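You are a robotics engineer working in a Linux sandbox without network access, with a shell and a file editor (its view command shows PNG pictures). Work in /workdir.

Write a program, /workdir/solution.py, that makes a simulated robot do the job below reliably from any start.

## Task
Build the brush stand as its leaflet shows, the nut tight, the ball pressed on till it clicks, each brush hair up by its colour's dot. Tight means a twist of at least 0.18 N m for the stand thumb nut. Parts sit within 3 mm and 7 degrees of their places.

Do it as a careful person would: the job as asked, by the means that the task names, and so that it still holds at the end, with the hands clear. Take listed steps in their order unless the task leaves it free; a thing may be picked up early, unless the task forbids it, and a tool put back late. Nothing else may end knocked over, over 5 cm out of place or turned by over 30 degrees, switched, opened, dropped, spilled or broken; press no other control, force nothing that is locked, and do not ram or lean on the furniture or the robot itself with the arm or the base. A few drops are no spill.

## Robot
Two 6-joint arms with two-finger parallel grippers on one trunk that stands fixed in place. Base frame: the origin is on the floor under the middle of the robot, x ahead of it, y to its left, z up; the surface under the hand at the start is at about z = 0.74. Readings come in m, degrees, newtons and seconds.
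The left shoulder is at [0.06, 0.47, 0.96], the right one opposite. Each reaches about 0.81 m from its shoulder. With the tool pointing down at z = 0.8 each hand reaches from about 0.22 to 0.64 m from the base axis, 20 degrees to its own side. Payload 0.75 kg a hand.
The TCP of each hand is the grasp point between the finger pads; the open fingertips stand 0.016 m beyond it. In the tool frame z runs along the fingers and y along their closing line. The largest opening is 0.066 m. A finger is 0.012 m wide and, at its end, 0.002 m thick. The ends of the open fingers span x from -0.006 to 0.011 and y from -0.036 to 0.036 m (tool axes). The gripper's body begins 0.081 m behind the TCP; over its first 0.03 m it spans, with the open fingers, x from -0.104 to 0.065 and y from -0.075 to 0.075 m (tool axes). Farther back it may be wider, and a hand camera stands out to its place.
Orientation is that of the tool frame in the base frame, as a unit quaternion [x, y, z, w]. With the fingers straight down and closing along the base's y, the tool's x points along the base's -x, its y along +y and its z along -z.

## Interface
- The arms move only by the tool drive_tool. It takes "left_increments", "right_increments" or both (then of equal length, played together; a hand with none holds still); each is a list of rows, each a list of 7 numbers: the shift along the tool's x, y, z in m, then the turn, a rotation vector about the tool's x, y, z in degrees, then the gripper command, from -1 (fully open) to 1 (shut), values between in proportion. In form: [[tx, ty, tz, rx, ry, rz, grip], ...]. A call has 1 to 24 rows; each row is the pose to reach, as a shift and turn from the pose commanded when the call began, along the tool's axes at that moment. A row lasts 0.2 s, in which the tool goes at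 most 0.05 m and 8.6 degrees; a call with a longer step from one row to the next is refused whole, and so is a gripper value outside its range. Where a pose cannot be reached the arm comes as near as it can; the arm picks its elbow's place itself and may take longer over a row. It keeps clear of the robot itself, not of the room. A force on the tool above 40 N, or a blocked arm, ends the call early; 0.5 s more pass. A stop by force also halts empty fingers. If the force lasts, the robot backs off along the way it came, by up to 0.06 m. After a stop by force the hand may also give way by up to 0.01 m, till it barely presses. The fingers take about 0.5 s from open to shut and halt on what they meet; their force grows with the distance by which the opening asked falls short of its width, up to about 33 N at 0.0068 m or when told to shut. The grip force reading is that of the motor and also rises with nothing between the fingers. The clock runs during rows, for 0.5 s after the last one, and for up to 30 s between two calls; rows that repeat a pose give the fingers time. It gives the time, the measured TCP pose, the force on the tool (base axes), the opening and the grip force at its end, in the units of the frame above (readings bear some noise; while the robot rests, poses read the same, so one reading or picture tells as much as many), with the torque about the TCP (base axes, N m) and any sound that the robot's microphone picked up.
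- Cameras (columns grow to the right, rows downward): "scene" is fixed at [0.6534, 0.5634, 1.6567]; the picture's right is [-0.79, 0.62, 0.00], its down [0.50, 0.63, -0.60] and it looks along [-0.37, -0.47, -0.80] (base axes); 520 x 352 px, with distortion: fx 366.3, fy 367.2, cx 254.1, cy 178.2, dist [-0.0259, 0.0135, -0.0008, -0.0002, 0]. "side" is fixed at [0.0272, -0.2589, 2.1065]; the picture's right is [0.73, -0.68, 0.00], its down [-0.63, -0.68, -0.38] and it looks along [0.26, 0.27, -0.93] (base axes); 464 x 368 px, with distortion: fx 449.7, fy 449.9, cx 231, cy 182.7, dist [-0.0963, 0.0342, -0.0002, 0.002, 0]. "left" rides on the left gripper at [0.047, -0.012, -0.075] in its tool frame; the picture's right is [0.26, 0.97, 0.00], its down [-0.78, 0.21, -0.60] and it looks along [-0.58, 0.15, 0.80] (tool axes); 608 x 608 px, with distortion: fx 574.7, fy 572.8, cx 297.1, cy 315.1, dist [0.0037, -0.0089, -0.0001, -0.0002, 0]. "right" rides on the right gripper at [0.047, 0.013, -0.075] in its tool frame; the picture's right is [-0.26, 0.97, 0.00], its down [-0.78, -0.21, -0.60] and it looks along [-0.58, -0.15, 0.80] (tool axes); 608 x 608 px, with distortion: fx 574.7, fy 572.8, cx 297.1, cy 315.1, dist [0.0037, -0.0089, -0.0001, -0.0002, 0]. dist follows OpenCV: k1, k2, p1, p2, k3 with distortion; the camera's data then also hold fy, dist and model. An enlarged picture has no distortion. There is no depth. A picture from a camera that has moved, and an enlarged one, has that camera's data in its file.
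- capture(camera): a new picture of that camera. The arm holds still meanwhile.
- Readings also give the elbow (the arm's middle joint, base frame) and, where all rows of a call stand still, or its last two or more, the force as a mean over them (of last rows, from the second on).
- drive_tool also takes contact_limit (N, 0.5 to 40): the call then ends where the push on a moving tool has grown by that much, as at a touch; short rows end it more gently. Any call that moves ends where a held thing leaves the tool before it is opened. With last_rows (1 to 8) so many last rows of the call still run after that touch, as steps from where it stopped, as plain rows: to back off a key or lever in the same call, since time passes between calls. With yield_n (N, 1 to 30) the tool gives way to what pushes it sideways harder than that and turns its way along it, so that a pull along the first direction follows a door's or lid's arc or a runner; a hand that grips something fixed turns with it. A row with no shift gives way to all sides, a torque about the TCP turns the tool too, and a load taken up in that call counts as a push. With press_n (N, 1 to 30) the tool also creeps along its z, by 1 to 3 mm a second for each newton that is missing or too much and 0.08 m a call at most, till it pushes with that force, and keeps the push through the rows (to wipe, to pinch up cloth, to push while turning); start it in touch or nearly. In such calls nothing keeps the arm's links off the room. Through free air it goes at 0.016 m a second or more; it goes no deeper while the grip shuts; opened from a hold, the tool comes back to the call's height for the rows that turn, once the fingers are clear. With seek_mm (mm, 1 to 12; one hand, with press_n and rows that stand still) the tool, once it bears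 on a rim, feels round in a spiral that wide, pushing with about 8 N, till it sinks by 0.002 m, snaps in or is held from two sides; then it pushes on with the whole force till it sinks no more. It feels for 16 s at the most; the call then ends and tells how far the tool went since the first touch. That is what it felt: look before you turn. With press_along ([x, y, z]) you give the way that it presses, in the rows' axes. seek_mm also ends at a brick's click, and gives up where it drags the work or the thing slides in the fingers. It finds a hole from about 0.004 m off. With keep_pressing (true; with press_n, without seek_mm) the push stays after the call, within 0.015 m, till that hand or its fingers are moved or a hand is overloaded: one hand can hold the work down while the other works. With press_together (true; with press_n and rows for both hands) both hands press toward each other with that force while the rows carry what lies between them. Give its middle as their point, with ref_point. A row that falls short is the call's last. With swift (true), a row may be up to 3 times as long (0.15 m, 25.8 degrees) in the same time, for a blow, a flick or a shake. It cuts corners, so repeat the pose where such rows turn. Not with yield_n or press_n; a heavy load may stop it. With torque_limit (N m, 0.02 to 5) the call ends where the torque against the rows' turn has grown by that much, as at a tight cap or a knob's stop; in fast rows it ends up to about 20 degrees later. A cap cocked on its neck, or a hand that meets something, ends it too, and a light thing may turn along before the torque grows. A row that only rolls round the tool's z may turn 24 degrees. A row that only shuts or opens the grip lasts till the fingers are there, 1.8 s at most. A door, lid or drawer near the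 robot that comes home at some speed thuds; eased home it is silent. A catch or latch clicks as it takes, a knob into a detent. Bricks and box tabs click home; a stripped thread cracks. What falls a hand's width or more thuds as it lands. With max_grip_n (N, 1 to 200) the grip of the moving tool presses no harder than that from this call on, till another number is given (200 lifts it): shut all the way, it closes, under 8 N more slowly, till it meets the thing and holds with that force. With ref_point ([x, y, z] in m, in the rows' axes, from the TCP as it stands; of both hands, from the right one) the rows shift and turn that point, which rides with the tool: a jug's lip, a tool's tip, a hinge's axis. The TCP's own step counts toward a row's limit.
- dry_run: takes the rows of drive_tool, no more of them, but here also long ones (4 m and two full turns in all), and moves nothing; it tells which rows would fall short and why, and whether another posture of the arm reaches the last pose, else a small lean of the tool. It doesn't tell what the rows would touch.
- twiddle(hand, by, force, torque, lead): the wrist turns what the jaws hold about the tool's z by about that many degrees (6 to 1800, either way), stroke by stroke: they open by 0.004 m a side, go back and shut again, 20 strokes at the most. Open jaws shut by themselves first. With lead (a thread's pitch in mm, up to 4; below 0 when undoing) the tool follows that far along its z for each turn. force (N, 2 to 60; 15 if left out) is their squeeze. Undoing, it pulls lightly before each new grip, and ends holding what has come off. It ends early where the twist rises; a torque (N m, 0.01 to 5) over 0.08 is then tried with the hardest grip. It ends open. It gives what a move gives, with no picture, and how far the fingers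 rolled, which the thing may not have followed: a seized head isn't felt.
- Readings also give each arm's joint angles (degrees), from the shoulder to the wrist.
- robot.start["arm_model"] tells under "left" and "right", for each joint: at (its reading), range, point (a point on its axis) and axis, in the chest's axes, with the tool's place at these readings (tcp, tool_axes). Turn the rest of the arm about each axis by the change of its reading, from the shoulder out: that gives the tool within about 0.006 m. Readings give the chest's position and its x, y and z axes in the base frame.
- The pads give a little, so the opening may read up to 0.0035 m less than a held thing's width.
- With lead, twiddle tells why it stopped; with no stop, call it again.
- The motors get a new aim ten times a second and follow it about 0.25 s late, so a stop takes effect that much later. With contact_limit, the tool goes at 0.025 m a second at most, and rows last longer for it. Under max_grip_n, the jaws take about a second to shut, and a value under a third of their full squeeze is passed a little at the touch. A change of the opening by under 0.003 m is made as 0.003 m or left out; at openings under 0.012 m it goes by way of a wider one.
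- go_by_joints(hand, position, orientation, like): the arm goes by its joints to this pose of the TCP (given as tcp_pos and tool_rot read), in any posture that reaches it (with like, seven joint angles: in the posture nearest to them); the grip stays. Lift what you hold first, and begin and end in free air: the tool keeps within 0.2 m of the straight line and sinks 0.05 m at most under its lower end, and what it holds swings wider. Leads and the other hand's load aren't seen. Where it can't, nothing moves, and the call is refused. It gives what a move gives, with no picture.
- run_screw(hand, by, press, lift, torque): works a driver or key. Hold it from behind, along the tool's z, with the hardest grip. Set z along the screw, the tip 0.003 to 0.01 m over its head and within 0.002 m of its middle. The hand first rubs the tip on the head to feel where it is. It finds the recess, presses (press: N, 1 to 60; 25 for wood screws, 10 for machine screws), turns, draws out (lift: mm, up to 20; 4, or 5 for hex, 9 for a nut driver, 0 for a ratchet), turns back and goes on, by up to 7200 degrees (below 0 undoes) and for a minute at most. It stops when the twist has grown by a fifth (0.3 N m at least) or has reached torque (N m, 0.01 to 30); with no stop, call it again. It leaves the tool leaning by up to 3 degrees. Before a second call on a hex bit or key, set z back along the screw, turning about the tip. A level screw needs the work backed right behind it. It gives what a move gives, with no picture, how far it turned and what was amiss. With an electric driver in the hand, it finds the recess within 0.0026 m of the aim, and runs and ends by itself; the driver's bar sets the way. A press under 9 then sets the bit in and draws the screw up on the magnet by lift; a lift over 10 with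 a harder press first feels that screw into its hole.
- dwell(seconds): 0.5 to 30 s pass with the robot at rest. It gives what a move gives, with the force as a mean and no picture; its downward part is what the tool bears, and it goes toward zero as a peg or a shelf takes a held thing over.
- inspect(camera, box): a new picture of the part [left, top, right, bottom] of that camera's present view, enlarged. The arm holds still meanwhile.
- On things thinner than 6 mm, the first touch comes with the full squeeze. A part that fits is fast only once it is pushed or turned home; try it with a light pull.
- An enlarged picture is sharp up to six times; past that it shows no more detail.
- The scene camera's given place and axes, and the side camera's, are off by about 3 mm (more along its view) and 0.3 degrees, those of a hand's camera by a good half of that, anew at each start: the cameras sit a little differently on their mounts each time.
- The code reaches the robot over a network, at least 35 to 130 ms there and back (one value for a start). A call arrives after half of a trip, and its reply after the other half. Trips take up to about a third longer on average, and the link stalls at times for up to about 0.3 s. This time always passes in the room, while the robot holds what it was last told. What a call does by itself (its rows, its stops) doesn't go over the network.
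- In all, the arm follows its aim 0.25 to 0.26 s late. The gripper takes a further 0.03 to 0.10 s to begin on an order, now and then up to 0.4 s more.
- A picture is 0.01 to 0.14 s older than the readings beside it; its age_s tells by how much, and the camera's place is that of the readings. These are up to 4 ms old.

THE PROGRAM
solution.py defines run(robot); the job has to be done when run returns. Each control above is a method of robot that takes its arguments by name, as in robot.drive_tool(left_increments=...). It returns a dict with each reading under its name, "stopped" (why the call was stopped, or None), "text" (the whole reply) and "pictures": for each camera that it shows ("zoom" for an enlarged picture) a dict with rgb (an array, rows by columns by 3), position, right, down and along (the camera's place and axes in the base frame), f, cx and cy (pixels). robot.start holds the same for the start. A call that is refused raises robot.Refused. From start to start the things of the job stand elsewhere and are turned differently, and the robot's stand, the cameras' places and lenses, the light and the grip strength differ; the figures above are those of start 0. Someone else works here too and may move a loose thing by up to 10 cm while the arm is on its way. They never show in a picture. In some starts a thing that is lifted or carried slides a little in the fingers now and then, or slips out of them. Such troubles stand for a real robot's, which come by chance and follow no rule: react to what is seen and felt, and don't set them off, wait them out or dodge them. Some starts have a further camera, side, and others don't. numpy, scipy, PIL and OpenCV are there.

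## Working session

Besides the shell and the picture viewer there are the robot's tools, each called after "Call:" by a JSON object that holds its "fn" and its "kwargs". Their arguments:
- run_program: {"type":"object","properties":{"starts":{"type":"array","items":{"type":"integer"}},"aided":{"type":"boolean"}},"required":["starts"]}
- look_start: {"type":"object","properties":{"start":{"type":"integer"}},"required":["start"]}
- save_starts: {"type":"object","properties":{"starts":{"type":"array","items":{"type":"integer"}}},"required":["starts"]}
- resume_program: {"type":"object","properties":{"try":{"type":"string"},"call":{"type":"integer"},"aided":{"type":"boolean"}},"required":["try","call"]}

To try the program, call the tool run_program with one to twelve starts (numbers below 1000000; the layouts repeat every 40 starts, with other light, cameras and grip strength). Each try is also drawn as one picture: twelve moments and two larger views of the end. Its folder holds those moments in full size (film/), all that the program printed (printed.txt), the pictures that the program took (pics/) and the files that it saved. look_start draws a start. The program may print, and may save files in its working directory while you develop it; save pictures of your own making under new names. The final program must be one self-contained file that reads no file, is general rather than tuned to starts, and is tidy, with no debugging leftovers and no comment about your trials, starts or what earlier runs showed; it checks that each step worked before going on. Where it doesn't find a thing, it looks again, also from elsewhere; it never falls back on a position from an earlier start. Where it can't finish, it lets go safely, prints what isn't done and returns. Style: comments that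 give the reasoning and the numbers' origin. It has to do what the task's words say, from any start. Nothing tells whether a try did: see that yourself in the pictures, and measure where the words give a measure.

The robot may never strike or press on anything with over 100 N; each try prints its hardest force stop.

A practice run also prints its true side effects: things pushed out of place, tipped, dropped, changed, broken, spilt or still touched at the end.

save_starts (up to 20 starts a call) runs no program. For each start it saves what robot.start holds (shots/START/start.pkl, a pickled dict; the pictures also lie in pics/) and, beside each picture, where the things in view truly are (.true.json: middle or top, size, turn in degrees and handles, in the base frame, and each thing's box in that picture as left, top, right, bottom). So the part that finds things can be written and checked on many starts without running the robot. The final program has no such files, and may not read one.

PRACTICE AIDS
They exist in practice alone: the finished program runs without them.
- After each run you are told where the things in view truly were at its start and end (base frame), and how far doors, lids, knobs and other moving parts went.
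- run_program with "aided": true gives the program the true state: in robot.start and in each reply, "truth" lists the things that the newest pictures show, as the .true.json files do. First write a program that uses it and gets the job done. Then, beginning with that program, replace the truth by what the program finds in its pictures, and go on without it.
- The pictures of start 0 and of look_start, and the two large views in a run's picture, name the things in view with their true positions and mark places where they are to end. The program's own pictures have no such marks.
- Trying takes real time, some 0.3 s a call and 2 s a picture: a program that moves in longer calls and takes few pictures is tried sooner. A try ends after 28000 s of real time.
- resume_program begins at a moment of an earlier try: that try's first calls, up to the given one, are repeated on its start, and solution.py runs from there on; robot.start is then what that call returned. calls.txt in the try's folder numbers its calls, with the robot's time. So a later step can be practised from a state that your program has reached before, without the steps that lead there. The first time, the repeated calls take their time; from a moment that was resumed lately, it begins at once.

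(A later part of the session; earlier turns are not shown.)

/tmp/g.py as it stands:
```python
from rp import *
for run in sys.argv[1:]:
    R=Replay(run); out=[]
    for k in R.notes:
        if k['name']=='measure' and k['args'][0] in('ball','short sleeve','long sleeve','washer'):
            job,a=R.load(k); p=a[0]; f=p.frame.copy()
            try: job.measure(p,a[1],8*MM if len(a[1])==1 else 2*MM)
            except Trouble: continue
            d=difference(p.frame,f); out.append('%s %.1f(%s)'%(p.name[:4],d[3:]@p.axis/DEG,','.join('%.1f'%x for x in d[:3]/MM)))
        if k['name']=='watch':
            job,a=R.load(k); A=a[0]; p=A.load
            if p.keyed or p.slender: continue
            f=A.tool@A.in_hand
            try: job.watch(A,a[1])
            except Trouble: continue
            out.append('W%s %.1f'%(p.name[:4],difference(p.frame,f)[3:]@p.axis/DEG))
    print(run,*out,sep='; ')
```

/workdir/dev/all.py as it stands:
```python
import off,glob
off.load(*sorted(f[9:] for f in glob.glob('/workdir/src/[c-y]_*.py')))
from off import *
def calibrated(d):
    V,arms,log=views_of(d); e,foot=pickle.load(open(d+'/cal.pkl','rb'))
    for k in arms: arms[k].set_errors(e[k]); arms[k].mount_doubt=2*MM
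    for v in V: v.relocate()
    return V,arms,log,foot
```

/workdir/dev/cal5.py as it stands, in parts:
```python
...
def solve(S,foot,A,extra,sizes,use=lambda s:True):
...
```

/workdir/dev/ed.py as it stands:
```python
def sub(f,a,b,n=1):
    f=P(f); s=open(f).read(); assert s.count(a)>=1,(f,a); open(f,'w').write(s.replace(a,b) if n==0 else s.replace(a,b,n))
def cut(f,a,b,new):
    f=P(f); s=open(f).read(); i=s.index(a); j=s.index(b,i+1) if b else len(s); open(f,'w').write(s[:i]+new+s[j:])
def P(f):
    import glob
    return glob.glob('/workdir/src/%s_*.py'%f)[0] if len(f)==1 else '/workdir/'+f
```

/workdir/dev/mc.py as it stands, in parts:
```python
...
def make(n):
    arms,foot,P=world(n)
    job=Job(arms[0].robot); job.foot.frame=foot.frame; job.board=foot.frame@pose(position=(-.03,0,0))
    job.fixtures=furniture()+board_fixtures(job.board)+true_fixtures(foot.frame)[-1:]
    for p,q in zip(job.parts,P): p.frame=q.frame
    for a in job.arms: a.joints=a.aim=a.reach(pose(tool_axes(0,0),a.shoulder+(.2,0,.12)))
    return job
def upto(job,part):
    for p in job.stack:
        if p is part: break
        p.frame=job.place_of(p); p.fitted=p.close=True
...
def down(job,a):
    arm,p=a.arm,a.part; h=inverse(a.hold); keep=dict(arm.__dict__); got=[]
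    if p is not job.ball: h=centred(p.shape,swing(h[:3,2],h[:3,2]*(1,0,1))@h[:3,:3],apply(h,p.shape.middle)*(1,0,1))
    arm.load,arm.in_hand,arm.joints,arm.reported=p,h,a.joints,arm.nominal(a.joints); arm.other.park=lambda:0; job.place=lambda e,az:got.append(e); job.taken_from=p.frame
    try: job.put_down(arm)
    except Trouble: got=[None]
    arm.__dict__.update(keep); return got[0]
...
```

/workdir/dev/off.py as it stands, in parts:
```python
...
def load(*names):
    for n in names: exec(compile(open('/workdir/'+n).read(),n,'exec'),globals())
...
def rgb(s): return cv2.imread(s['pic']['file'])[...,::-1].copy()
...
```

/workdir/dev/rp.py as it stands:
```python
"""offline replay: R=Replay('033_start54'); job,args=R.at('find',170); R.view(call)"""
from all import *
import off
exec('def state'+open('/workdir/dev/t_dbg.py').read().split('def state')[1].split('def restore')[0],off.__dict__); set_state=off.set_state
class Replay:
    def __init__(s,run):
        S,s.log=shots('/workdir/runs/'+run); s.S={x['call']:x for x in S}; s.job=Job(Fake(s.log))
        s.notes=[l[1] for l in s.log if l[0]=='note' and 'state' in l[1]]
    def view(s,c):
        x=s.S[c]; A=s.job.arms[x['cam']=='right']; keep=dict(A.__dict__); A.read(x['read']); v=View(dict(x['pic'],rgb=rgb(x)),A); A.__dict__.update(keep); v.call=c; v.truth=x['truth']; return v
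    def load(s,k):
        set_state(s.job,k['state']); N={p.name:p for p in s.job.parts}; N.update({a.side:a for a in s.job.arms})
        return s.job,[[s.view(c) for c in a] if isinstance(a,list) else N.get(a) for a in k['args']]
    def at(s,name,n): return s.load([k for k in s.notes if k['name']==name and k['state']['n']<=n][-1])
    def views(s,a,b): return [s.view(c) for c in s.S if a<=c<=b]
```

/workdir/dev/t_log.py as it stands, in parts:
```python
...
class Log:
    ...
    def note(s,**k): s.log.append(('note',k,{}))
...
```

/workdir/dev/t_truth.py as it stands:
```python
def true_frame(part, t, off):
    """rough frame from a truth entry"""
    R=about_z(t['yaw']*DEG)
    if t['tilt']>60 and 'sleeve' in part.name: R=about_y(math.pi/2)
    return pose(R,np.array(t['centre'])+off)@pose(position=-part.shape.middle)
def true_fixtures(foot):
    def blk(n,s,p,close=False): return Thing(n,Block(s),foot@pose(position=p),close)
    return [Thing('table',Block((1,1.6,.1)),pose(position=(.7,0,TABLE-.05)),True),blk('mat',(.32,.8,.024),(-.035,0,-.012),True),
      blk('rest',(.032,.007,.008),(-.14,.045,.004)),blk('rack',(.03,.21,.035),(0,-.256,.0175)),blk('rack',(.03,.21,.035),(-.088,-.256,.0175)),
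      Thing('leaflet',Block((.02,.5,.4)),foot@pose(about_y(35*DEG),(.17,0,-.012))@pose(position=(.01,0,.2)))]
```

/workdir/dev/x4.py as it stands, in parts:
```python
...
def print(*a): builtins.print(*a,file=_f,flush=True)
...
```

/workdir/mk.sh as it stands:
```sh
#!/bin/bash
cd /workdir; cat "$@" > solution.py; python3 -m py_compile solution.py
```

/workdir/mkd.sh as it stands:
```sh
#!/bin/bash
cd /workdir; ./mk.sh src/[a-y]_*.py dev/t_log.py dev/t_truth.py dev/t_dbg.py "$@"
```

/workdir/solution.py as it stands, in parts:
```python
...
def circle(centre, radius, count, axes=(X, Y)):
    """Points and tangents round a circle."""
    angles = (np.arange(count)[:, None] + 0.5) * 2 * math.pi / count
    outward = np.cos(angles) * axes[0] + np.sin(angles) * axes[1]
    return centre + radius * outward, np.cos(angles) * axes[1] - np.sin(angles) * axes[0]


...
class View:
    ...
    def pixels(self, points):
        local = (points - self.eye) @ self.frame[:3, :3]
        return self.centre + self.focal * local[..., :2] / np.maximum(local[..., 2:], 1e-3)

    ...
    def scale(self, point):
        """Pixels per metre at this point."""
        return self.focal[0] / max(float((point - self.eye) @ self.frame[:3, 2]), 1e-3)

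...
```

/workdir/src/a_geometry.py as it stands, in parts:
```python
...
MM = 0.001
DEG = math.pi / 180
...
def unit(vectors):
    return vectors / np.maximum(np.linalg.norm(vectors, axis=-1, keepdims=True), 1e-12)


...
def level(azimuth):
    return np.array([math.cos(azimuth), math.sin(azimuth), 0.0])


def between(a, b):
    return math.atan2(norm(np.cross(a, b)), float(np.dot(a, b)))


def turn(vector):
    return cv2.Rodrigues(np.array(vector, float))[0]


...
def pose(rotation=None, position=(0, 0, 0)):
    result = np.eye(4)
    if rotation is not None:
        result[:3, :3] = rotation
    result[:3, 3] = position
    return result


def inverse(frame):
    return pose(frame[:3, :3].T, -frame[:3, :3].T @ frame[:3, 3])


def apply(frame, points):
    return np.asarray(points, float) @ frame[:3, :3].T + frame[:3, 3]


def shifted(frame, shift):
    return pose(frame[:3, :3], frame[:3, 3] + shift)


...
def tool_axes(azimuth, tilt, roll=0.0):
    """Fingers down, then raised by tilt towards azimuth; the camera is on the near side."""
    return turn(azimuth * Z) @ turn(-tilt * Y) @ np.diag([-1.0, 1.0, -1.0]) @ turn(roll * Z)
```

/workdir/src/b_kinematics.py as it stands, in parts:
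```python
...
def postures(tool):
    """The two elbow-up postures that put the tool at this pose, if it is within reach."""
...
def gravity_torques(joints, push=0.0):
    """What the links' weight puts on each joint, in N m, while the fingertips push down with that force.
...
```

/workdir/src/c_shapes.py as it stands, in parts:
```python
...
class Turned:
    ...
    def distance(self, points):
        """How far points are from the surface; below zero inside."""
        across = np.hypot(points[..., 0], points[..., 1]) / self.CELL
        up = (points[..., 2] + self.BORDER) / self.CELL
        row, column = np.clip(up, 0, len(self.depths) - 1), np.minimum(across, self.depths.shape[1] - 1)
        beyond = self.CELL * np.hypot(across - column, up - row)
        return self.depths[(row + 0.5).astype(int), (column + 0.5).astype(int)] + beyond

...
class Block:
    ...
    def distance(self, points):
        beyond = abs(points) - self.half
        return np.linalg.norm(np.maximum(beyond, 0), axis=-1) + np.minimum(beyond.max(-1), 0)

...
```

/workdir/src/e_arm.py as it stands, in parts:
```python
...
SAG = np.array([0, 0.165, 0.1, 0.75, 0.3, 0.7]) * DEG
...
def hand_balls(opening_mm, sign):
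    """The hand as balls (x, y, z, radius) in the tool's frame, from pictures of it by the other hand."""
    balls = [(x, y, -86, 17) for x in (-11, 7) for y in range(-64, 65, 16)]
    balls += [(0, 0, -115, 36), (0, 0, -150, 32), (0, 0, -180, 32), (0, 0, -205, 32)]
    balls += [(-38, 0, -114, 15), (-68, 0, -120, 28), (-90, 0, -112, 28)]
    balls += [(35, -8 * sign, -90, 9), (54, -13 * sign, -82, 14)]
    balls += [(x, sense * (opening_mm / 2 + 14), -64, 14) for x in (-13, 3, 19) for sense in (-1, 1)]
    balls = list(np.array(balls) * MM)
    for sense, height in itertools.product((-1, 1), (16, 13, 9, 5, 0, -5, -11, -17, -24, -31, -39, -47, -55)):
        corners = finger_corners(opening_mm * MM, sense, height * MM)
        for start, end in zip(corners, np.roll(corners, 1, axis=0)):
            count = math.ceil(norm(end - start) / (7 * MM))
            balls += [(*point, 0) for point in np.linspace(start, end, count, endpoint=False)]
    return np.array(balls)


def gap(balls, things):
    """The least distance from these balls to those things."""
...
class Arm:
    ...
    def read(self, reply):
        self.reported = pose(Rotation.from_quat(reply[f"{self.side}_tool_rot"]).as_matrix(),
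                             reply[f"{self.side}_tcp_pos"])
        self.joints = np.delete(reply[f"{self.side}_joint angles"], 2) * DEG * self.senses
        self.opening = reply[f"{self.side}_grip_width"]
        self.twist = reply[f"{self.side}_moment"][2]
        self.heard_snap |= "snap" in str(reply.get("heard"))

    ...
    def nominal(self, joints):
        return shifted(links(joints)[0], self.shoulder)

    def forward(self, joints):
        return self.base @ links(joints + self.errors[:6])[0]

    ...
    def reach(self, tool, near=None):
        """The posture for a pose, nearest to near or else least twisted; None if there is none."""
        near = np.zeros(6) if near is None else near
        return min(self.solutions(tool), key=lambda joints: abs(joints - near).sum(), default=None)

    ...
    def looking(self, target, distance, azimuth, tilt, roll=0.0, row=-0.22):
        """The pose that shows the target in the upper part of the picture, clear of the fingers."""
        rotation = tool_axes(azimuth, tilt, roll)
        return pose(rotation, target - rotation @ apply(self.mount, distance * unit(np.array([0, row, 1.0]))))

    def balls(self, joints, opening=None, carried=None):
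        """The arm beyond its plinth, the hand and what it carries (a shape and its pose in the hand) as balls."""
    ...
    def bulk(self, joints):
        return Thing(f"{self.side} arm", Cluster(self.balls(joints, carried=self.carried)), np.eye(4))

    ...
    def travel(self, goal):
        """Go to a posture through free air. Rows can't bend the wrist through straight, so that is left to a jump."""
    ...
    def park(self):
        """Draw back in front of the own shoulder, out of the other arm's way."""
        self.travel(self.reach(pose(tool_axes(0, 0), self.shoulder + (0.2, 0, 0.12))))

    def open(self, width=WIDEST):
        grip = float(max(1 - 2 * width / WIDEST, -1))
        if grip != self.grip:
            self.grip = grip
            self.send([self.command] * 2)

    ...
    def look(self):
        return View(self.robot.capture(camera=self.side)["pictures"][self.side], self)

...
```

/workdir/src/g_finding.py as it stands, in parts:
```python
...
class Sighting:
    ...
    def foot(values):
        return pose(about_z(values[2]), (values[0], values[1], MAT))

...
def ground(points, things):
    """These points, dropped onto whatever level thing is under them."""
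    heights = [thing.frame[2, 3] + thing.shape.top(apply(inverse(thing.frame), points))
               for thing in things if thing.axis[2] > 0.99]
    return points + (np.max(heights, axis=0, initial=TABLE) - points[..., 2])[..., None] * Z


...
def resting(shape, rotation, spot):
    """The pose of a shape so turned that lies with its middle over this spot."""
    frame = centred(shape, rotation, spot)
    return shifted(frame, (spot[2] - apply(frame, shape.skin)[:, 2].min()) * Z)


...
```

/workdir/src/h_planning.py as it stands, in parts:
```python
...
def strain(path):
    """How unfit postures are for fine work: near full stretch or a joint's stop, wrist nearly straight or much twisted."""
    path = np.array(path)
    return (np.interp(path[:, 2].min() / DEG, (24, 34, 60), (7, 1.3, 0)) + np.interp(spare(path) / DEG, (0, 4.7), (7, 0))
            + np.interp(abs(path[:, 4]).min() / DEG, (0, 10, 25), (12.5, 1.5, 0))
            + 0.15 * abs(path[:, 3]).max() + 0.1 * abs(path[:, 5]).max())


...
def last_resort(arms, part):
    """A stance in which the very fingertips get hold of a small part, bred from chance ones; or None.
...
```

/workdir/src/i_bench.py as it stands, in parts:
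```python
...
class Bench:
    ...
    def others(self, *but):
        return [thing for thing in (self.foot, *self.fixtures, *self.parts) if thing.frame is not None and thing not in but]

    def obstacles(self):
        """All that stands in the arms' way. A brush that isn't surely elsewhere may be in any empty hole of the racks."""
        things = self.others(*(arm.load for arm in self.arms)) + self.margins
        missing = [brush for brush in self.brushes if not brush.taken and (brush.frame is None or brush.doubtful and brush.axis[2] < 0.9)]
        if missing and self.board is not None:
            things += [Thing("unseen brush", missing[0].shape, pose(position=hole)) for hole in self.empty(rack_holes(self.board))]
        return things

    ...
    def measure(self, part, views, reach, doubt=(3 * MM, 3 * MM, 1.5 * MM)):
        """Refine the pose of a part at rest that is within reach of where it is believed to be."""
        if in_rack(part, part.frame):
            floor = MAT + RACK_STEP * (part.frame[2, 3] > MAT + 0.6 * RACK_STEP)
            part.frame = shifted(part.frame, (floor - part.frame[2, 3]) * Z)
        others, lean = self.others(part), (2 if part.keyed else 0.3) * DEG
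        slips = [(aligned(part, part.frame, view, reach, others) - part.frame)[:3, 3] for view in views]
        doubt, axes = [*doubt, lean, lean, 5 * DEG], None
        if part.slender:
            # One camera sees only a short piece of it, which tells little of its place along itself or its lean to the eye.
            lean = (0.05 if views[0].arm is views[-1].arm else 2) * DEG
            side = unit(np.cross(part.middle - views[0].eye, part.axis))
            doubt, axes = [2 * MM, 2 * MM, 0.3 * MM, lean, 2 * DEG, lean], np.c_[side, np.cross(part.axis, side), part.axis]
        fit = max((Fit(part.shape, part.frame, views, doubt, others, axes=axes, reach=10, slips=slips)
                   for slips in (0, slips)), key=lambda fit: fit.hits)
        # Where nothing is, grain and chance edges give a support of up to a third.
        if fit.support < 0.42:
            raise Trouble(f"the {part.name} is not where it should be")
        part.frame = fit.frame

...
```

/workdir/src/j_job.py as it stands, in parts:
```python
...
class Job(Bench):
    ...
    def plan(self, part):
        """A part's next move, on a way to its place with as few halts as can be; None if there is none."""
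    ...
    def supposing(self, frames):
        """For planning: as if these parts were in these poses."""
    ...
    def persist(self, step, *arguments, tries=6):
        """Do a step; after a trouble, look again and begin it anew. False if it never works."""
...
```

```bash
cd /workdir; cat > /tmp/e.py <<'E'
from ed import *
sub('i','''        doubt, axes = [*doubt, lean, lean, 5 * DEG], None
''','''        # The ball's outline tells nothing of its spin, and a spin that drifted would swing the hand round with it.
        doubt, axes = [*doubt, lean, lean, lean if part is self.ball else 5 * DEG], None
''')
E
./py /tmp/e.py; ./py /tmp/g.py 064_start4020 | tr ';' '\n' | grep ball | tr '\n' ';'; cat > /tmp/h.py <<'E'
from rp import *
np.set_printoptions(precision=1,suppress=True,linewidth=200)
R=Replay('064_start4025'); job,_=R.at('approach',86); A=job.arms[1]
for l in R.log:
    if l[0]!='note' and l[2]['call']==87: A.read(l[2]); cmd=A.command
    if l[0]!='note' and l[2]['call']==88:
        rows=np.array(l[1]['right_increments']); base=A.nominal(cmd); j=cmd
        for r in rows:
            T=base@pose(turn(r[3:6]*DEG),r[:3]); j=min(postures(shifted(T,-A.shoulder)),key=lambda q:abs(q-j).sum()); q=j+SAG*gravity_torques(j)
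            print(q/DEG,A.forward(q)[:3,3]/MM,[(b.name[:3],round(gap(A.balls(q),[b])/MM)) for b in job.brushes if gap(A.balls(q),[b])<.025])
        A.read(l[2]); print('at',A.joints/DEG,l[2]['right_wrist_force'],l[2]['right_moment'])
        for b in job.brushes:
            if gap(A.balls(A.joints),[b])<.02: print(b.name,apply(inverse(A.tool)@b.frame,[(0,0,.19),(0,0,.175),(0,0,.15)]).ravel()/MM)
E
./py /tmp/h.py
```

```text
 ball 0.0(0.2,-0.1,-0.2); ball 0.0(0.1,0.2,-0.2); ball 0.0(0.9,0.2,-0.2); ball -0.0(-0.0,0.1,-0.1); Wball -0.6; Wball -0.4; ball 0.0(-1.0,-0.9,0.0); ball 0.0(-1.1,0.5,-0.2);[38.1 16.  94.2  1.4 52.4  4. ] [ 437.8 -169.7  938.1] [('bla', 25)]
[37.2 14.3 91.7  2.8 54.6  3.5] [ 444.1 -169.6  964.1] [('bla', 25)]
[36.2 12.7 89.3  4.3 56.9  3.1] [ 449.2 -170.4  990.8] []
[35.2 11.1 86.8  5.7 59.1  2.6] [ 452.9 -172.2 1017.9] []
[34.3  9.4 84.4  7.2 61.4  2.1] [ 455.2 -174.8 1045.3] []
[33.3  7.8 82.   8.6 63.6  1.7] [ 455.9 -178.3 1073. ] []
[32.3  6.1 79.5 10.1 65.8  1.2] [ 455.1 -182.5 1100.7] []
[31.4  4.5 77.1 11.5 68.1  0.7] [ 452.6 -187.6 1128.5] []
[31.8  9.9 72.1 10.6 70.8  6.4] [ 466.8 -176.9 1110.6] []
[32.3 15.4 67.2  9.7 73.6 12. ] [ 479.8 -166.8 1090.9] []
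[32.8 20.8 62.3  8.8 76.3 17.6] [ 491.4 -157.5 1069.3] []
[33.2 26.3 57.4  7.9 79.1 23.3] [ 501.6 -149.  1046. ] []
[33.7 31.7 52.4  7.  81.9 28.9] [ 510.1 -141.5 1021.3] []
[34.2 37.1 47.5  6.1 84.6 34.6] [ 516.9 -135.1  995.3] []
[34.6 42.6 42.6  5.2 87.4 40.2] [ 521.9 -129.9  968.3] []
[35.1 48.  37.7  4.3 90.1 45.8] [ 524.9 -126.   940.4] []
[35.6 53.4 32.7  3.4 92.9 51.5] [ 526.  -123.5  911.8] [('bla', 17), ('pur', 22)]
[36.  58.8 27.8  2.5 95.6 57.1] [ 525.  -122.3  882.9] [('bla', 11), ('pur', 11), ('gre', 19)]
[36.  58.9 32.1  2.5 91.5 56.8] [ 524.8 -122.5  859.8] [('bla', 7), ('pur', 7), ('gre', 8), ('red', 22)]
[36.  59.  36.3  2.5 87.4 56.5] [ 523.3 -123.7  836.7] [('bla', 4), ('pur', 5), ('gre', 3), ('red', 9)]
[36.  60.3 39.1  2.5 83.3 56.4] [ 522.8 -124.   808.7] [('bla', 3), ('pur', 1), ('gre', 2), ('red', 2)]
[36.  60.3 39.1  2.5 83.3 56.4] [ 522.8 -124.   808.7] [('bla', 3), ('pur', 1), ('gre', 2), ('red', 2)]
[36.  60.3 39.1  2.5 83.3 56.4] [ 522.8 -124.   808.7] [('bla', 3), ('pur', 1), ('gre', 2), ('red', 2)]
at [36.1 57.5 37.2  2.5 83.5 56.3] [11.4, 8.6, 21.2] [-0.05, -0.47, 0.0]
black brush [ 33.8 -64.5 -94.3  34.  -64.8 -79.3  34.3 -65.2 -54.3]
purple brush [-33.6  15.9 -95.8 -33.3  15.7 -80.8 -32.9  15.3 -55.8]
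green brush [ 52.1 -13.2 -97.1  52.3 -13.4 -82.1  52.7 -13.8 -57.1]
red brush [-51.  -34.8 -96.3 -50.8 -35.2 -81.3 -50.5 -35.9 -56.3]
```

```bash
cd /workdir; cat > dev/armpic.py <<'E'
def views_for(L,R,joints):
    target=apply(R.forward(joints),(-0.03,0,-0.11)); opts=[]
    for d,az,tilt in itertools.product((0.25,0.3,0.35,0.4,0.45),range(-90,-30,5),range(20,70,5)):
        T=L.looking(target,d,L.sign*az*DEG,tilt*DEG,0,row=-0.25)
        q=L.reach(T)
        if q is not None and strain([q])<6 and gap(L.balls(q),[R.bulk(joints),*R.obstacles()])>0.025:
            dirn=unit(target-(T@L.mount)[:3,3]); side=level(joints[0]-L.sign*90*DEG)
            opts.append((between(dirn,side)/DEG+30*d,d,q))
    return [min(opts,key=first)] if opts else []
POSES=([25,-10,95,0,35,0],[25,-10,95,0,35,90],[25,-10,95,0,35,-90],[25,-10,95,0,35,180],[25,-10,95,-90,85,0],[25,-10,95,90,75,0])
def main(robot):
    job=Job(robot); L,R=job.arms
    R.park(); L.park()
    for k,j in enumerate(POSES):
        if k==5: L.park()
        R.travel(np.array(j)*DEG*R.senses)
        for c,d,q in views_for(L,R,R.joints):
            L.travel(q); R.read(robot.dwell(seconds=0.5)); v=L.look()
            robot.note(shot=Log.n,joints=R.joints,side=R.side)
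E
./mkd.sh dev/armpic.py
```

```text
(no output)
```

Call:
{"fn": "run_program", "kwargs": {"starts": [0], "aided": true}}

```text
start 0: the program ran to its end; ended at 47 s after 20 calls; force stops 0; side effects: none; picture: runs/065_start0/film.png
truly, at the start (base frame, m): brush stand foot middle [0.472, 0.039, 0.825], turned -89.0 degrees; drip dish middle [0.373, 0.189, 0.76], turned 91.0 degrees; short sleeve middle [0.62, 0.163, 0.752], turned 92.0 degrees; socket disc middle [0.31, 0.404, 0.763], turned -130.0 degrees; long sleeve middle [0.587, 0.251, 0.769], turned -87.0 degrees; guide disc middle [0.467, 0.333, 0.761], turned 151.0 degrees; fibre washer middle [0.331, 0.082, 0.761], turned -89.0 degrees; red-handled brush middle [0.477, -0.187, 0.847], turned -89.0 degrees; orange-handled brush middle [0.388, -0.247, 0.847], turned -89.0 degrees; yellow-handled brush middle [0.476, -0.3, 0.847], turned -89.0 degrees; green-handled brush middle [0.386, -0.135, 0.847], turned -89.0 degrees; blue-handled brush middle [0.388, -0.299, 0.847], turned -89.0 degrees; purple-handled brush middle [0.476, -0.134, 0.847], turned -89.0 degrees; black-handled brush middle [0.387, -0.191, 0.847], turned -89.0 degrees; white-handled brush middle [0.475, -0.244, 0.847], turned -89.0 degrees; stand thumb nut middle [0.332, 0.017, 0.759], turned -89.0 degrees
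truly, at the end (base frame, m): brush stand foot middle [0.472, 0.039, 0.825], turned -89.0 degrees; drip dish middle [0.373, 0.189, 0.76], turned 91.0 degrees; short sleeve middle [0.62, 0.163, 0.752], turned 92.0 degrees; socket disc middle [0.31, 0.404, 0.763], turned -130.0 degrees; long sleeve middle [0.587, 0.251, 0.769], turned -87.0 degrees; guide disc middle [0.467, 0.333, 0.761], turned 151.0 degrees; fibre washer middle [0.331, 0.082, 0.761], turned -89.0 degrees; red-handled brush middle [0.477, -0.187, 0.847], turned -89.0 degrees; orange-handled brush middle [0.388, -0.247, 0.847], turned -89.0 degrees; yellow-handled brush middle [0.476, -0.3, 0.847], turned -89.0 degrees; green-handled brush middle [0.386, -0.135, 0.847], turned -89.0 degrees; blue-handled brush middle [0.388, -0.299, 0.847], turned -89.0 degrees; purple-handled brush middle [0.476, -0.134, 0.847], turned -89.0 degrees; black-handled brush middle [0.387, -0.191, 0.847], turned -89.0 degrees; white-handled brush middle [0.475, -0.244, 0.847], turned -89.0 degrees; stand thumb nut middle [0.332, 0.017, 0.759], turned -89.0 degrees
EXCEPTION
```

```bash
cd /workdir; cp solution_v2.py solution.py; cat runs/065_*/out.txt; cat > /tmp/b.py <<'E'
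from rp import *
R=Replay('065_start0')
ims=[]
for l in R.log:
    if l[0]=='note' and 'shot' in l[1]:
        A=R.job.arms[l[1]['side']=='right']
        v=R.view(l[1]['shot']); im=v.rgb.copy(); im=(255*(im/255.)**0.55).astype(np.uint8)
        B=A.balls(l[1]['joints'])[:-16]
        for k,b in enumerate(B):
            p=v.pixels(b[:3])+eval(sys.argv[1]); r=b[3]*v.scale(b[:3])
            if b[3]>0.0145 and abs(b[3]-.017)>1e-4: cv2.circle(im,tuple(p.round().astype(int).tolist()),int(r),(255,0,0),1)
        ims.append(im[:400]); print(v.scale(B[20,:3]))
while len(ims)<6: ims.append(0*ims[0])
cv2.imwrite('/tmp/m.png',np.vstack([np.hstack(ims[:3]),np.hstack(ims[3:])])[...,::-1])
E
./py /tmp/b.py '(0,-15)'
```

```text
[20] TROUBLE in travel : the right arm did not get there []
[20] EXCEPTION lution.py", line 2857, in main
    R.travel(np.array(j)*DEG*R.senses)
    ~~~~~~~~^^^^^^^^^^^^^^^^^^^^^^^^^^
  File "solution.py", line 2802, in new
    try: r=old(s,*a,**k)
           ~~~^^^^^^^^^^
  File "solution.py", line 944, in travel
    self.follow([corner, *rest], pace=0.8)
    ~~~~~~~~~~~^^^^^^^^^^^^^^^^^^^^^^^^^^^
  File "solution.py", line 912, in follow
    self.send(commands[1:] + commands[-1:] * rest, **options)
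    ~~~~~~~~~^^^^^^^^^^^^^^^^^^^^^^^^^^^^^^^^^^^^^^^^^^^^^^^^
  File "solution.py", line 932, in send
    self.check(batch[-1], self.robot.drive_tool(**{f"{self.side}_increments": rows}, **options))
    ~~~~~~~~~~^^^^^^^^^^^^^^^^^^^^^^^^^^^^^^^^^^^^^^^^^^^^^^^^^^^^^^^^^^^^^^^^^^^^^^^^^^^^^^^^^^
  File "solution.py", line 897, in check
    raise Trouble(reply["stopped"] or f"the {self.side} arm did not get there")
<run_path>.Trouble: the right arm did not get there

1704.2438117651961
1839.4812132897941
1781.3555084633815
```

View /tmp/m.png

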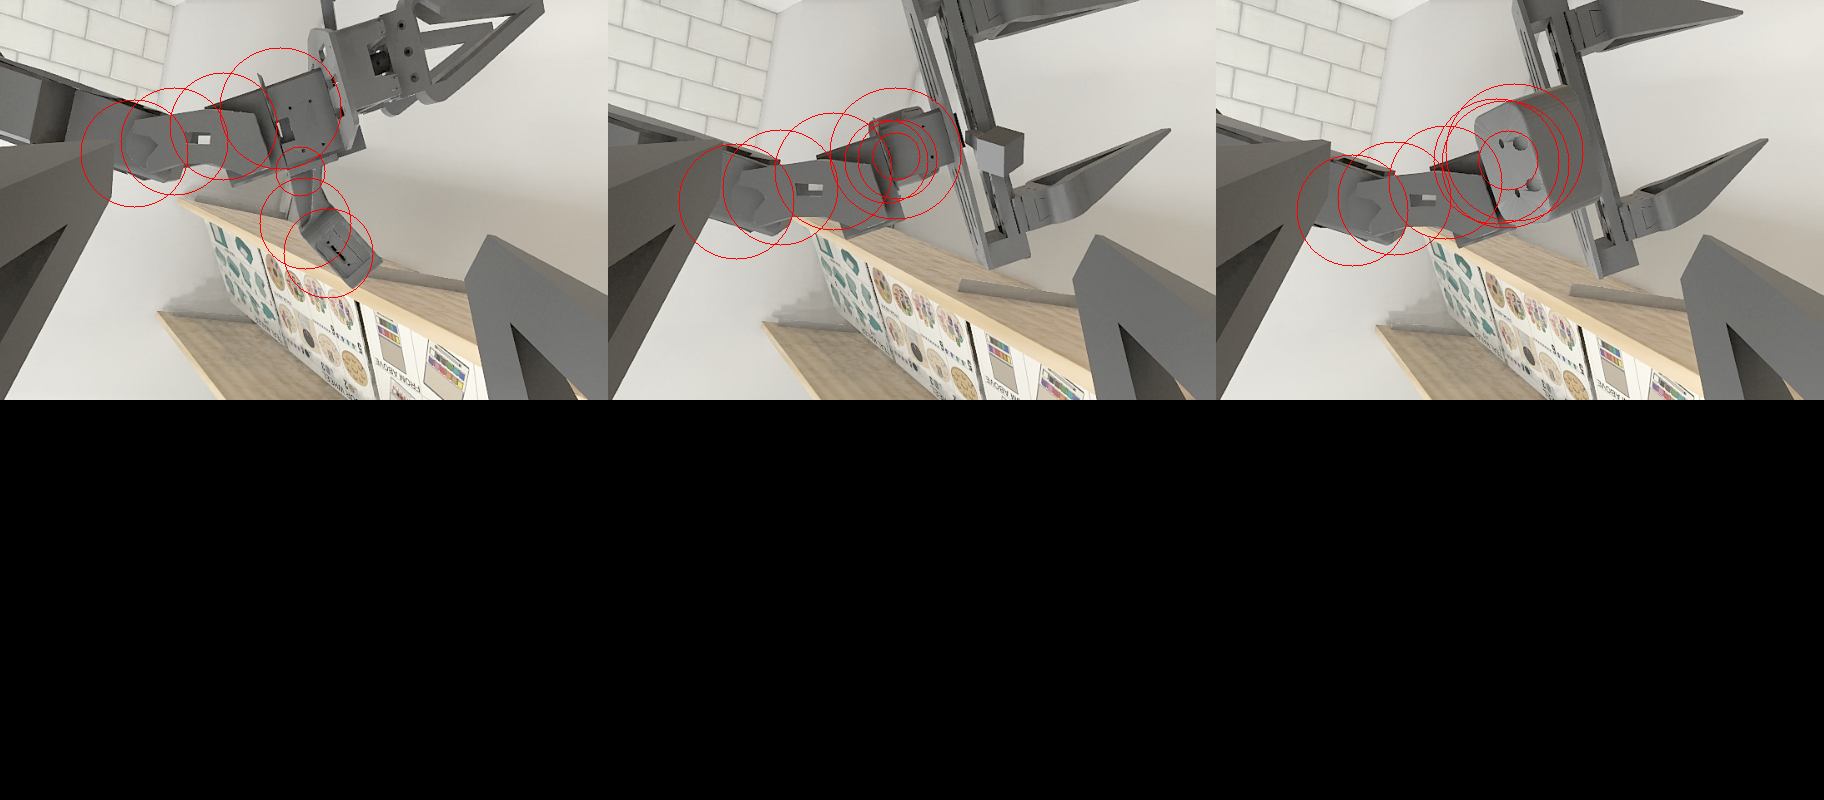

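```bash
cd /workdir; cat > /tmp/e.py <<'E'
from ed import *
sub('e','''    balls += [(-38, 0, -114, 15), (-68''','''    # The notch between the fingers' rail and the bracket counts as filled, for a brush could catch in it.
    balls += [(-45, 0, -108, 24), (-68''')
E
./py /tmp/e.py; cat > /tmp/f.py <<'E'
from mc2 import *
L=pickle.load(open('dev/lay.pkl','rb'))
for n in sorted(L):
    at=L[n][3][7]
    if at is None or at[1]>-0.02: continue
    job=make(n); p=job.ball; p.frame=resting(p.shape,np.eye(3),ground(job.foot.frame[:3,3]+(*at,0),job.others()))
    t=time.time(); r=forward(job,p); upto(job,p); r+=solve(job,p); print(n,at,*r,'%.0fs'%(time.time()-t),flush=True)
print('end')
E
(timeout 420 ./py /tmp/f.py > /tmp/n1.txt 2>&1 &); (timeout 330 ./py dev/mc2.py '[28,12,7,*range(29,40)]' '[1,3]'; timeout 90 ./py dev/mc3.py '[23,32]') > /tmp/n2.txt 2>&1; cat /tmp/n1.txt /tmp/n2.txt | cut -c1-200
```

```text
0 [-0.153, -0.182] l35>0 3s
1 [-0.149, -0.211] r35>0 4s
5 [0.173, -0.147] FAIL 34s
   1 -0.04 3
6 [0.118, -0.04] fwd l35>0 27s
7 [-0.093, -0.13] r35>0 4s
8 [-0.149, -0.055] l10>0 2s
11 [-0.171, -0.197] r26>0 3s
12 [0.053, -0.153] r0>0 l18>0 10s
14 [-0.221, -0.095] l35>0 1s
   1 0.13 4
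15 [0.073, -0.207] fwd l18>0 54s
16 [0.095, -0.139] r35>0 3s
18 [-0.133, -0.219] l35>0 6s
19 [0.104, -0.163] r26>0 3s
20 [0.104, -0.105] [pur] pur:l50>0 r35s>0 62s
21 [-0.027, -0.114] l18>0 8s
28 short  [ 0.598 -0.033  0.759] lean 0 LAST4/7 l55s@3>0 l48>0 18s
12 short  [ 0.608 -0.01   0.747] lean 0 [lon] lon:l30>0 LAST-15/10 l43s@5>0 l48>0 100s
7 short  [ 0.608 -0.179  0.759] lean 0 r10>0 l48>0 4s
   1 -0.02 9
7 long s [ 0.674 -0.115  0.752] lean 90 fwd r55>0 20s
   1 0.45 5
31 long s [0.673 0.068 0.751] lean 90 fwd l55>0 18s
36 short  [ 0.509 -0.153  0.759] lean 0 r-20s>0 l42>0 7s
23 33s bla:r65 whi:r30H whi:r65 red:r30H red:r55 pur:r55 ora:r55 blu:r55 yel:r45 gre:r55
32 32s bla:l55 whi:r30H whi:l65 pur:l55 red:r30H red:l55 blu:r88 ora:r65 gre:r55 yel:r55
```

```bash
cd /workdir; cat /tmp/n1.txt | tail -n +18; for d in runs/0[45]*_start*; do n=${d##*start}; if [ $((n%40)) = 5 ]; then echo $d; grep "ball" $d/out.txt 2>/dev/null | cut -c1-130 | head -14; fi; done; cat runs/059_start4005/printed.txt
```

```text
runs/041_start85
[716]  confirm ball True 0.71 lean 76 at [170, -150, -1] cpu 3
[716] NO PLAN ball cpu 1
[716] NO PLAN ball cpu 1
[716] TROUBLE in fit : no grip reaches the ball []
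[725]  confirm ball True 0.82 lean 70 at [170, -150, 0] cpu 3
[725] NO PLAN ball cpu 1
[725] NO PLAN ball cpu 1
[725] TROUBLE in fit : no grip reaches the ball []
[762]  confirm ball True 0.63 lean 49 at [171, -150, 0] cpu 3
[762] NO PLAN ball cpu 1
[762] NO PLAN ball cpu 1
[762] TROUBLE in fit : no grip reaches the ball []
[771]  confirm ball True 0.63 lean 49 at [171, -150, 0] cpu 2
[771] NO PLAN ball cpu 1
runs/043_start85
[77] NO PLAN ball cpu 14
[87]  confirm ball True 0.37 lean 121 at [167, -152, 0] cpu 2
[87] NO PLAN ball cpu 12
runs/045_start85
[77] NO PLAN ball cpu 11
[85]  confirm ball True 0.78 lean 109 at [169, -150, 0] cpu 2
[85] NO PLAN ball cpu 11
[793]  confirm ball True 0.81 lean 109 at [169, -150, -1] cpu 2
[793] NO PLAN ball cpu 9
[793] PLAN ball right slant 160   strain 5.5 0.4 crowd 1.3 0.9 HALT [0.363 0.145] lean 104 cpu 2
[793] PLAN LAST RESORT ball right askew 0.20 strain 3.2 crowd 6.9 cpu 6
[793] NO PLAN ball cpu 7
[793] PLAN LAST RESORT ball right askew 0.23 strain 4.5 crowd 5.2 cpu 6
[793] NO PLAN ball cpu 9
[793] PLAN LAST RESORT ball right askew 0.23 strain 3.8 crowd 5.5 cpu 7
[869]  confirm ball True 0.84 lean 109 at [169, -150, -1] cpu 1
[869] PLAN LAST RESORT ball right askew 0.13 strain 3.7 crowd 4.0 cpu 7
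[879]  confirm ball True 0.84 lean 109 at [168, -150, -1] cpu 1
runs/047_start125
[77] NO PLAN ball cpu 9
[86]  confirm ball True 0.73 lean 109 at [168, -150, 0] cpu 2
[86] NO PLAN ball cpu 11
[819]  confirm ball True 0.75 lean 108 at [168, -150, 0] cpu 1
[819] NO PLAN ball cpu 9
[819] PLAN ball right slant 160   strain 5.3 0.4 crowd 4.2 0.9 HALT [0.363 0.145] lean 104 cpu 3
[819] PLAN LAST RESORT ball right askew 0.25 strain 3.4 crowd 5.8 cpu 6
[819] NO PLAN ball cpu 8
[819] PLAN LAST RESORT ball right askew 0.22 strain 3.9 crowd 6.9 cpu 7
[819] PLAN LAST RESORT ball right askew 0.18 strain 3.7 crowd 4.1 cpu 7
[819] NO PLAN ball cpu 9
[819] PLAN LAST RESORT ball right askew 0.24 strain 4.0 crowd 5.6 cpu 7
[863]  confirm ball True 0.71 lean 109 at [168, -150, 0] cpu 1
[863] NO PLAN ball cpu 9
runs/049_start165
[77] NO PLAN ball cpu 9
[86]  confirm ball True 0.79 lean 109 at [168, -150, 0] cpu 3
[86] NO PLAN ball cpu 12
[829]  confirm ball True 0.85 lean 109 at [170, -151, 0] cpu 2
[829] NO PLAN ball cpu 9
[829] PLAN ball right slant 160   strain 5.5 0.4 crowd 1.3 0.9 HALT [0.363 0.145] lean 104 cpu 3
[829] PLAN LAST RESORT ball right askew 0.22 strain 3.2 crowd 6.5 cpu 6
[829] NO PLAN ball cpu 7
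[829] PLAN LAST RESORT ball right askew 0.24 strain 3.8 crowd 5.5 cpu 6
[829] NO PLAN ball cpu 8
[829] PLAN LAST RESORT ball right askew 0.23 strain 3.7 crowd 5.6 cpu 6
[931]  confirm ball True 0.83 lean 109 at [170, -151, 0] cpu 1
[931] PLAN LAST RESORT ball right askew 0.16 strain 3.2 crowd 5.1 cpu 7
[965]  confirm ball True 0.63 lean 104 at [-145, -61, 12] cpu 4
runs/054_start245
[77] NO PLAN ball cpu 11
[86]  confirm ball True 0.79 lean 109 at [169, -150, 0] cpu 2
[86] NO PLAN ball cpu 13
[789]  confirm ball True 0.81 lean 109 at [170, -150, 0] cpu 2
[789] NO PLAN ball cpu 10
[789] PLAN ball right slant 160 shallow  strain 5.5 0.4 crowd 4.0 2.1 HALT [0.363 0.145] lean 104 cpu 4
[789] PLAN LAST RESORT ball right askew 0.22 strain 3.2 crowd 6.5 cpu 6
[789] NO PLAN ball cpu 8
[789] PLAN LAST RESORT ball right askew 0.16 strain 3.3 crowd 6.7 cpu 7
[789] PLAN LAST RESORT ball right askew 0.23 strain 3.7 crowd 5.7 cpu 7
[789] NO PLAN ball cpu 9
[789] PLAN LAST RESORT ball right askew 0.25 strain 3.7 crowd 4.9 cpu 7
[883]  confirm ball True 0.83 lean 109 at [170, -151, 0] cpu 1
[883] PLAN LAST RESORT ball right askew 0.23 strain 3.8 crowd 5.4 cpu 7
runs/059_start4005
The nut took a twist of 0.31 N m.
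The brush stand is built.
```

```bash
cd /workdir; cat > /tmp/f.py <<'E'
from rp import *
import mc2
from mc import upto,solve
for run,n in eval(sys.argv[1]):
    R=Replay(run); k=[k for k in R.notes if k['name']=='plan' and k['state']['n']==n][0]; job,_=R.load(k); t=time.time()
    for a in job.arms: a.unlucky=[]; a.joints=a.aim=a.reach(pose(tool_axes(0,0),a.shoulder+(.2,0,.12)))
    p=job.ball; at=((p.middle-job.foot.frame[:3,3])/MM).round(); r=solve(job,p); print(run,at,*r,'%.0fs'%(time.time()-t),flush=True)
E
(timeout 400 ./py /tmp/f.py "[('054_start245',789),('047_start125',819)]" > /tmp/n1.txt 2>&1 &); timeout 400 ./py /tmp/f.py "[('049_start165',829),('064_start4025',805)]" > /tmp/n2.txt 2>&1; cat /tmp/n1.txt /tmp/n2.txt | cut -c1-200
```

```text
054_start245 [ 170. -150.   -0.] [whi,ora,red] ora:r50>0 [whi,red] FAIL 183s

24 [-0.185, -0.157] l18>0 3s
049_start165 [ 170. -151.   -0.] [whi,ora,red] whi:r30>0 ora:r50>0 red:r40>0 LAST7/13 r162s@0>104 l60>0 l45>0 104s
064_start4025 [ -41. -184.   10.] [pur] pur:l70>0 LAST1/3 r3s@4>0 l35>0 123s
```

```bash
cd /workdir; pkill -f /tmp/f.py; cat > /tmp/f2.py <<'E'
from rp import *
from mc import down
for run,n in eval(sys.argv[1]):
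    R=Replay(run); k=[k for k in R.notes if k['name']=='plan' and k['state']['n']==n][0]; job,_=R.load(k); t=time.time()
    for a in job.arms: a.unlucky=[]; a.joints=a.aim=a.reach(pose(tool_axes(0,0),a.shoulder+(.2,0,.12)))
    def carry(a,b=None):
        last=b is None
        b=b or down(job,a); q=a.part; q.frame=b.frame; q.taken=True
        print(run,'  ',q.name,a.arm.side,'LAST'*last,'%.0f'%a.grip.slant,'%.1f+%.1f'%(a.strain,a.crowding),((q.middle-job.foot.frame[:3,3])/MM).round(),'%.0fs'%(time.time()-t),flush=True)
    job.carry=carry; job.locate=lambda p:0; job.recover=job.take_stock=job.locate_stand=lambda:0
    old=job.blockers
    def blockers(p):
        m,B=old(p); print(run,'   blockers',[b.name for b in B],(m[0].joints/DEG).round(),flush=True); return m,B
    job.blockers=blockers
    print(run,job.persist(job.fit,job.ball,tries=2),'%.0fs'%(time.time()-t),flush=True)
E
(timeout 420 ./py /tmp/f2.py "[('054_start245',789)]" > /tmp/k1.txt 2>&1 &); timeout 420 ./py /tmp/f2.py "[('047_start125',819)]" > /tmp/k2.txt 2>&1; while pgrep -f /tmp/f2.py >/dev/null && ! grep -q "True\|False" /tmp/k1.txt; do sleep 3; done; cat /tmp/k1.txt /tmp/k2.txt | cut -c1-200
```

```text
054_start245    blockers ['white brush', 'orange brush', 'red brush'] [32. 67. 50.  1. 11. -5.]
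054_start245    red brush right  30 0.2+0.7 [-16. -37. 144.] 74s
054_start245    yellow brush right  50 0.4+0.0 [-37.  16. 144.] 87s
054_start245    white brush right  40 0.3+0.0 [  10. -338.   97.] 91s
054_start245    orange brush right  50 0.4+0.0 [-37. -15. 144.] 97s
054_start245    ball right LAST 160 3.3+9.1 [-151.   86.   11.] 105s
054_start245    ball left  60 0.3+2.1 [-147.  -64.   10.] 108s
054_start245    ball left  45 0.4+0.0 [  0.   0. 149.] 109s
054_start245 True 109s
047_start125    blockers ['white brush', 'orange brush', 'red brush'] [32. 67. 50.  2. 11. -6.]
047_start125    yellow brush right  50 0.3+0.0 [-37. -16. 144.] 77s
047_start125    white brush right  40 0.3+0.0 [   8. -337.   97.] 80s
047_start125    orange brush right  50 0.3+0.1 [-14. -37. 144.] 85s
047_start125    black brush left  80 0.7+0.0 [ 37.  16. 144.] 114s
047_start125    purple brush right  90 0.0+1.7 [ 37. -14. 144.] 128s
047_start125    green brush left  40 0.3+0.3 [ 14.  37. 144.] 150s
047_start125    red brush right  30 0.1+0.0 [ -86. -174.   97.] 155s
Trouble: no grip reaches the ball
Trouble: no grip reaches the ball
047_start125 False 178s
```

```bash
cd /workdir; cat > /tmp/f3.py <<'E'
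from rp import *
R=Replay('047_start125'); k=[k for k in R.notes if k['name']=='plan' and k['state']['n']==819][0]; job,_=R.load(k); t=time.time()
for a in job.arms: a.unlucky=[]; a.joints=a.aim=a.reach(pose(tool_axes(0,0),a.shoulder+(.2,0,.12)))
def show(m):
    if not m: return print(None)
    s=m[0]; print(len(m),s.arm.side,s.grip,(s.joints/DEG).round(),'%.1f+%.1f'%(s.strain,s.crowding))
    for j in (s.joints,s.above,s.behind):
        B=s.arm.balls(j,s.opening); g=[]
        for t in job.obstacles():
            d=t.shape.distance(apply(inverse(t.frame),B[:,:3]))-B[:,3]; k=d.argmin(); g.append((round(float(d[k])/MM,1),t.name,int(k-len(B)) if k>=len(B)-16 else (apply(inverse(s.arm.forward(j)),B[k,:3])/MM).round().astype(int).tolist()))
        print('   ',(j/DEG).round(),sorted(g,key=first)[:5])
N={b.name[:3]:b for b in job.brushes}
for n,at in dict(yel=(-37,-16,144),whi=(8,-337,97),ora=(-14,-37,144),bla=(37,16,144),pur=(37,-14,144),gre=(14,37,144),red=(-86,-174,97)).items():
    N[n].frame=pose(position=job.foot.frame[:3,3]+np.array(at)*MM-.097*Z)
show(job.plan(job.ball))
with job.supposing({b:shifted(b.frame,-Z) for b in job.brushes}): m=job.plan(job.ball); l=last_resort(job.arms,job.ball)
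show(m); show(l and [l])
E
(sed 's#/workdir/src/#/workdir/src_bak_1630/#' dev/all.py > /tmp/all.py; mkdir -p /tmp/old; mv /tmp/all.py /tmp/old/; cp /tmp/f2.py /tmp/old/; timeout 300 ./py /tmp/old/f2.py "[('047_start125',819)]" > /tmp/k1.txt 2>&1 &) ; ./py /tmp/f3.py; sleep 45; cat /tmp/k1.txt
```

```text
None
2 right Grip(slant=160, floor=0.003, shallow=True, roll=0) [ 30.  69.  47.  30.  15. -23.] 5.7+3.3
    [ 30.  69.  47.  30.  15. -23.] [(-14.4, 'blue brush', -9), (0.2, 'table', [8, -22, 16]), (4.5, 'board', [54, 13, -82]), (7.4, 'ball', [5, -19, 9]), (20.6, 'white brush', -6)]
    [ 30.  65.  49.  27.  17. -19.] [(4.5, 'blue brush', -8), (14.4, 'ball', [8, -19, 16]), (23.1, 'white brush', -6), (30.2, 'table', [8, -22, 16]), (32.4, 'board', [12, 25, 5])]
    [ 29.  57.  65.  54.  10. -47.] [(3.7, 'blue brush', -7), (14.8, 'white brush', -5), (16.5, 'far rack', [54, 13, -82]), (21.9, 'board', [8, 19, 16]), (28.0, 'table', [8, -22, 16])]
1 right Grip(slant=160.71057600698427, floor=np.float64(-0.0007711342976245699), shallow=True, roll=0.0) [32. 67. 50.  4. 10. -1.] 3.2+9.7
    [32. 67. 50.  4. 10. -1.] [(0.7, 'blue brush', -9), (2.5, 'board', [15, 28, -5]), (5.2, 'table', [8, -22, 16]), (7.1, 'ball', [3, 19, 13]), (36.7, 'white brush', -6)]
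    [32. 63. 52.  3. 12. -0.] [(12.0, 'blue brush', -8), (18.7, 'ball', [8, -19, 16]), (30.4, 'board', [12, 25, 5]), (35.2, 'table', [8, -22, 16]), (38.9, 'far rack', [54, 13, -82])]
    [32. 56. 68. 12.  4. -9.] [(9.3, 'far rack', [54, 13, -82]), (10.1, 'blue brush', -7), (21.5, 'board', [8, 19, 16]), (32.7, 'table', [8, -22, 16]), (36.4, 'white brush', -5)]
```

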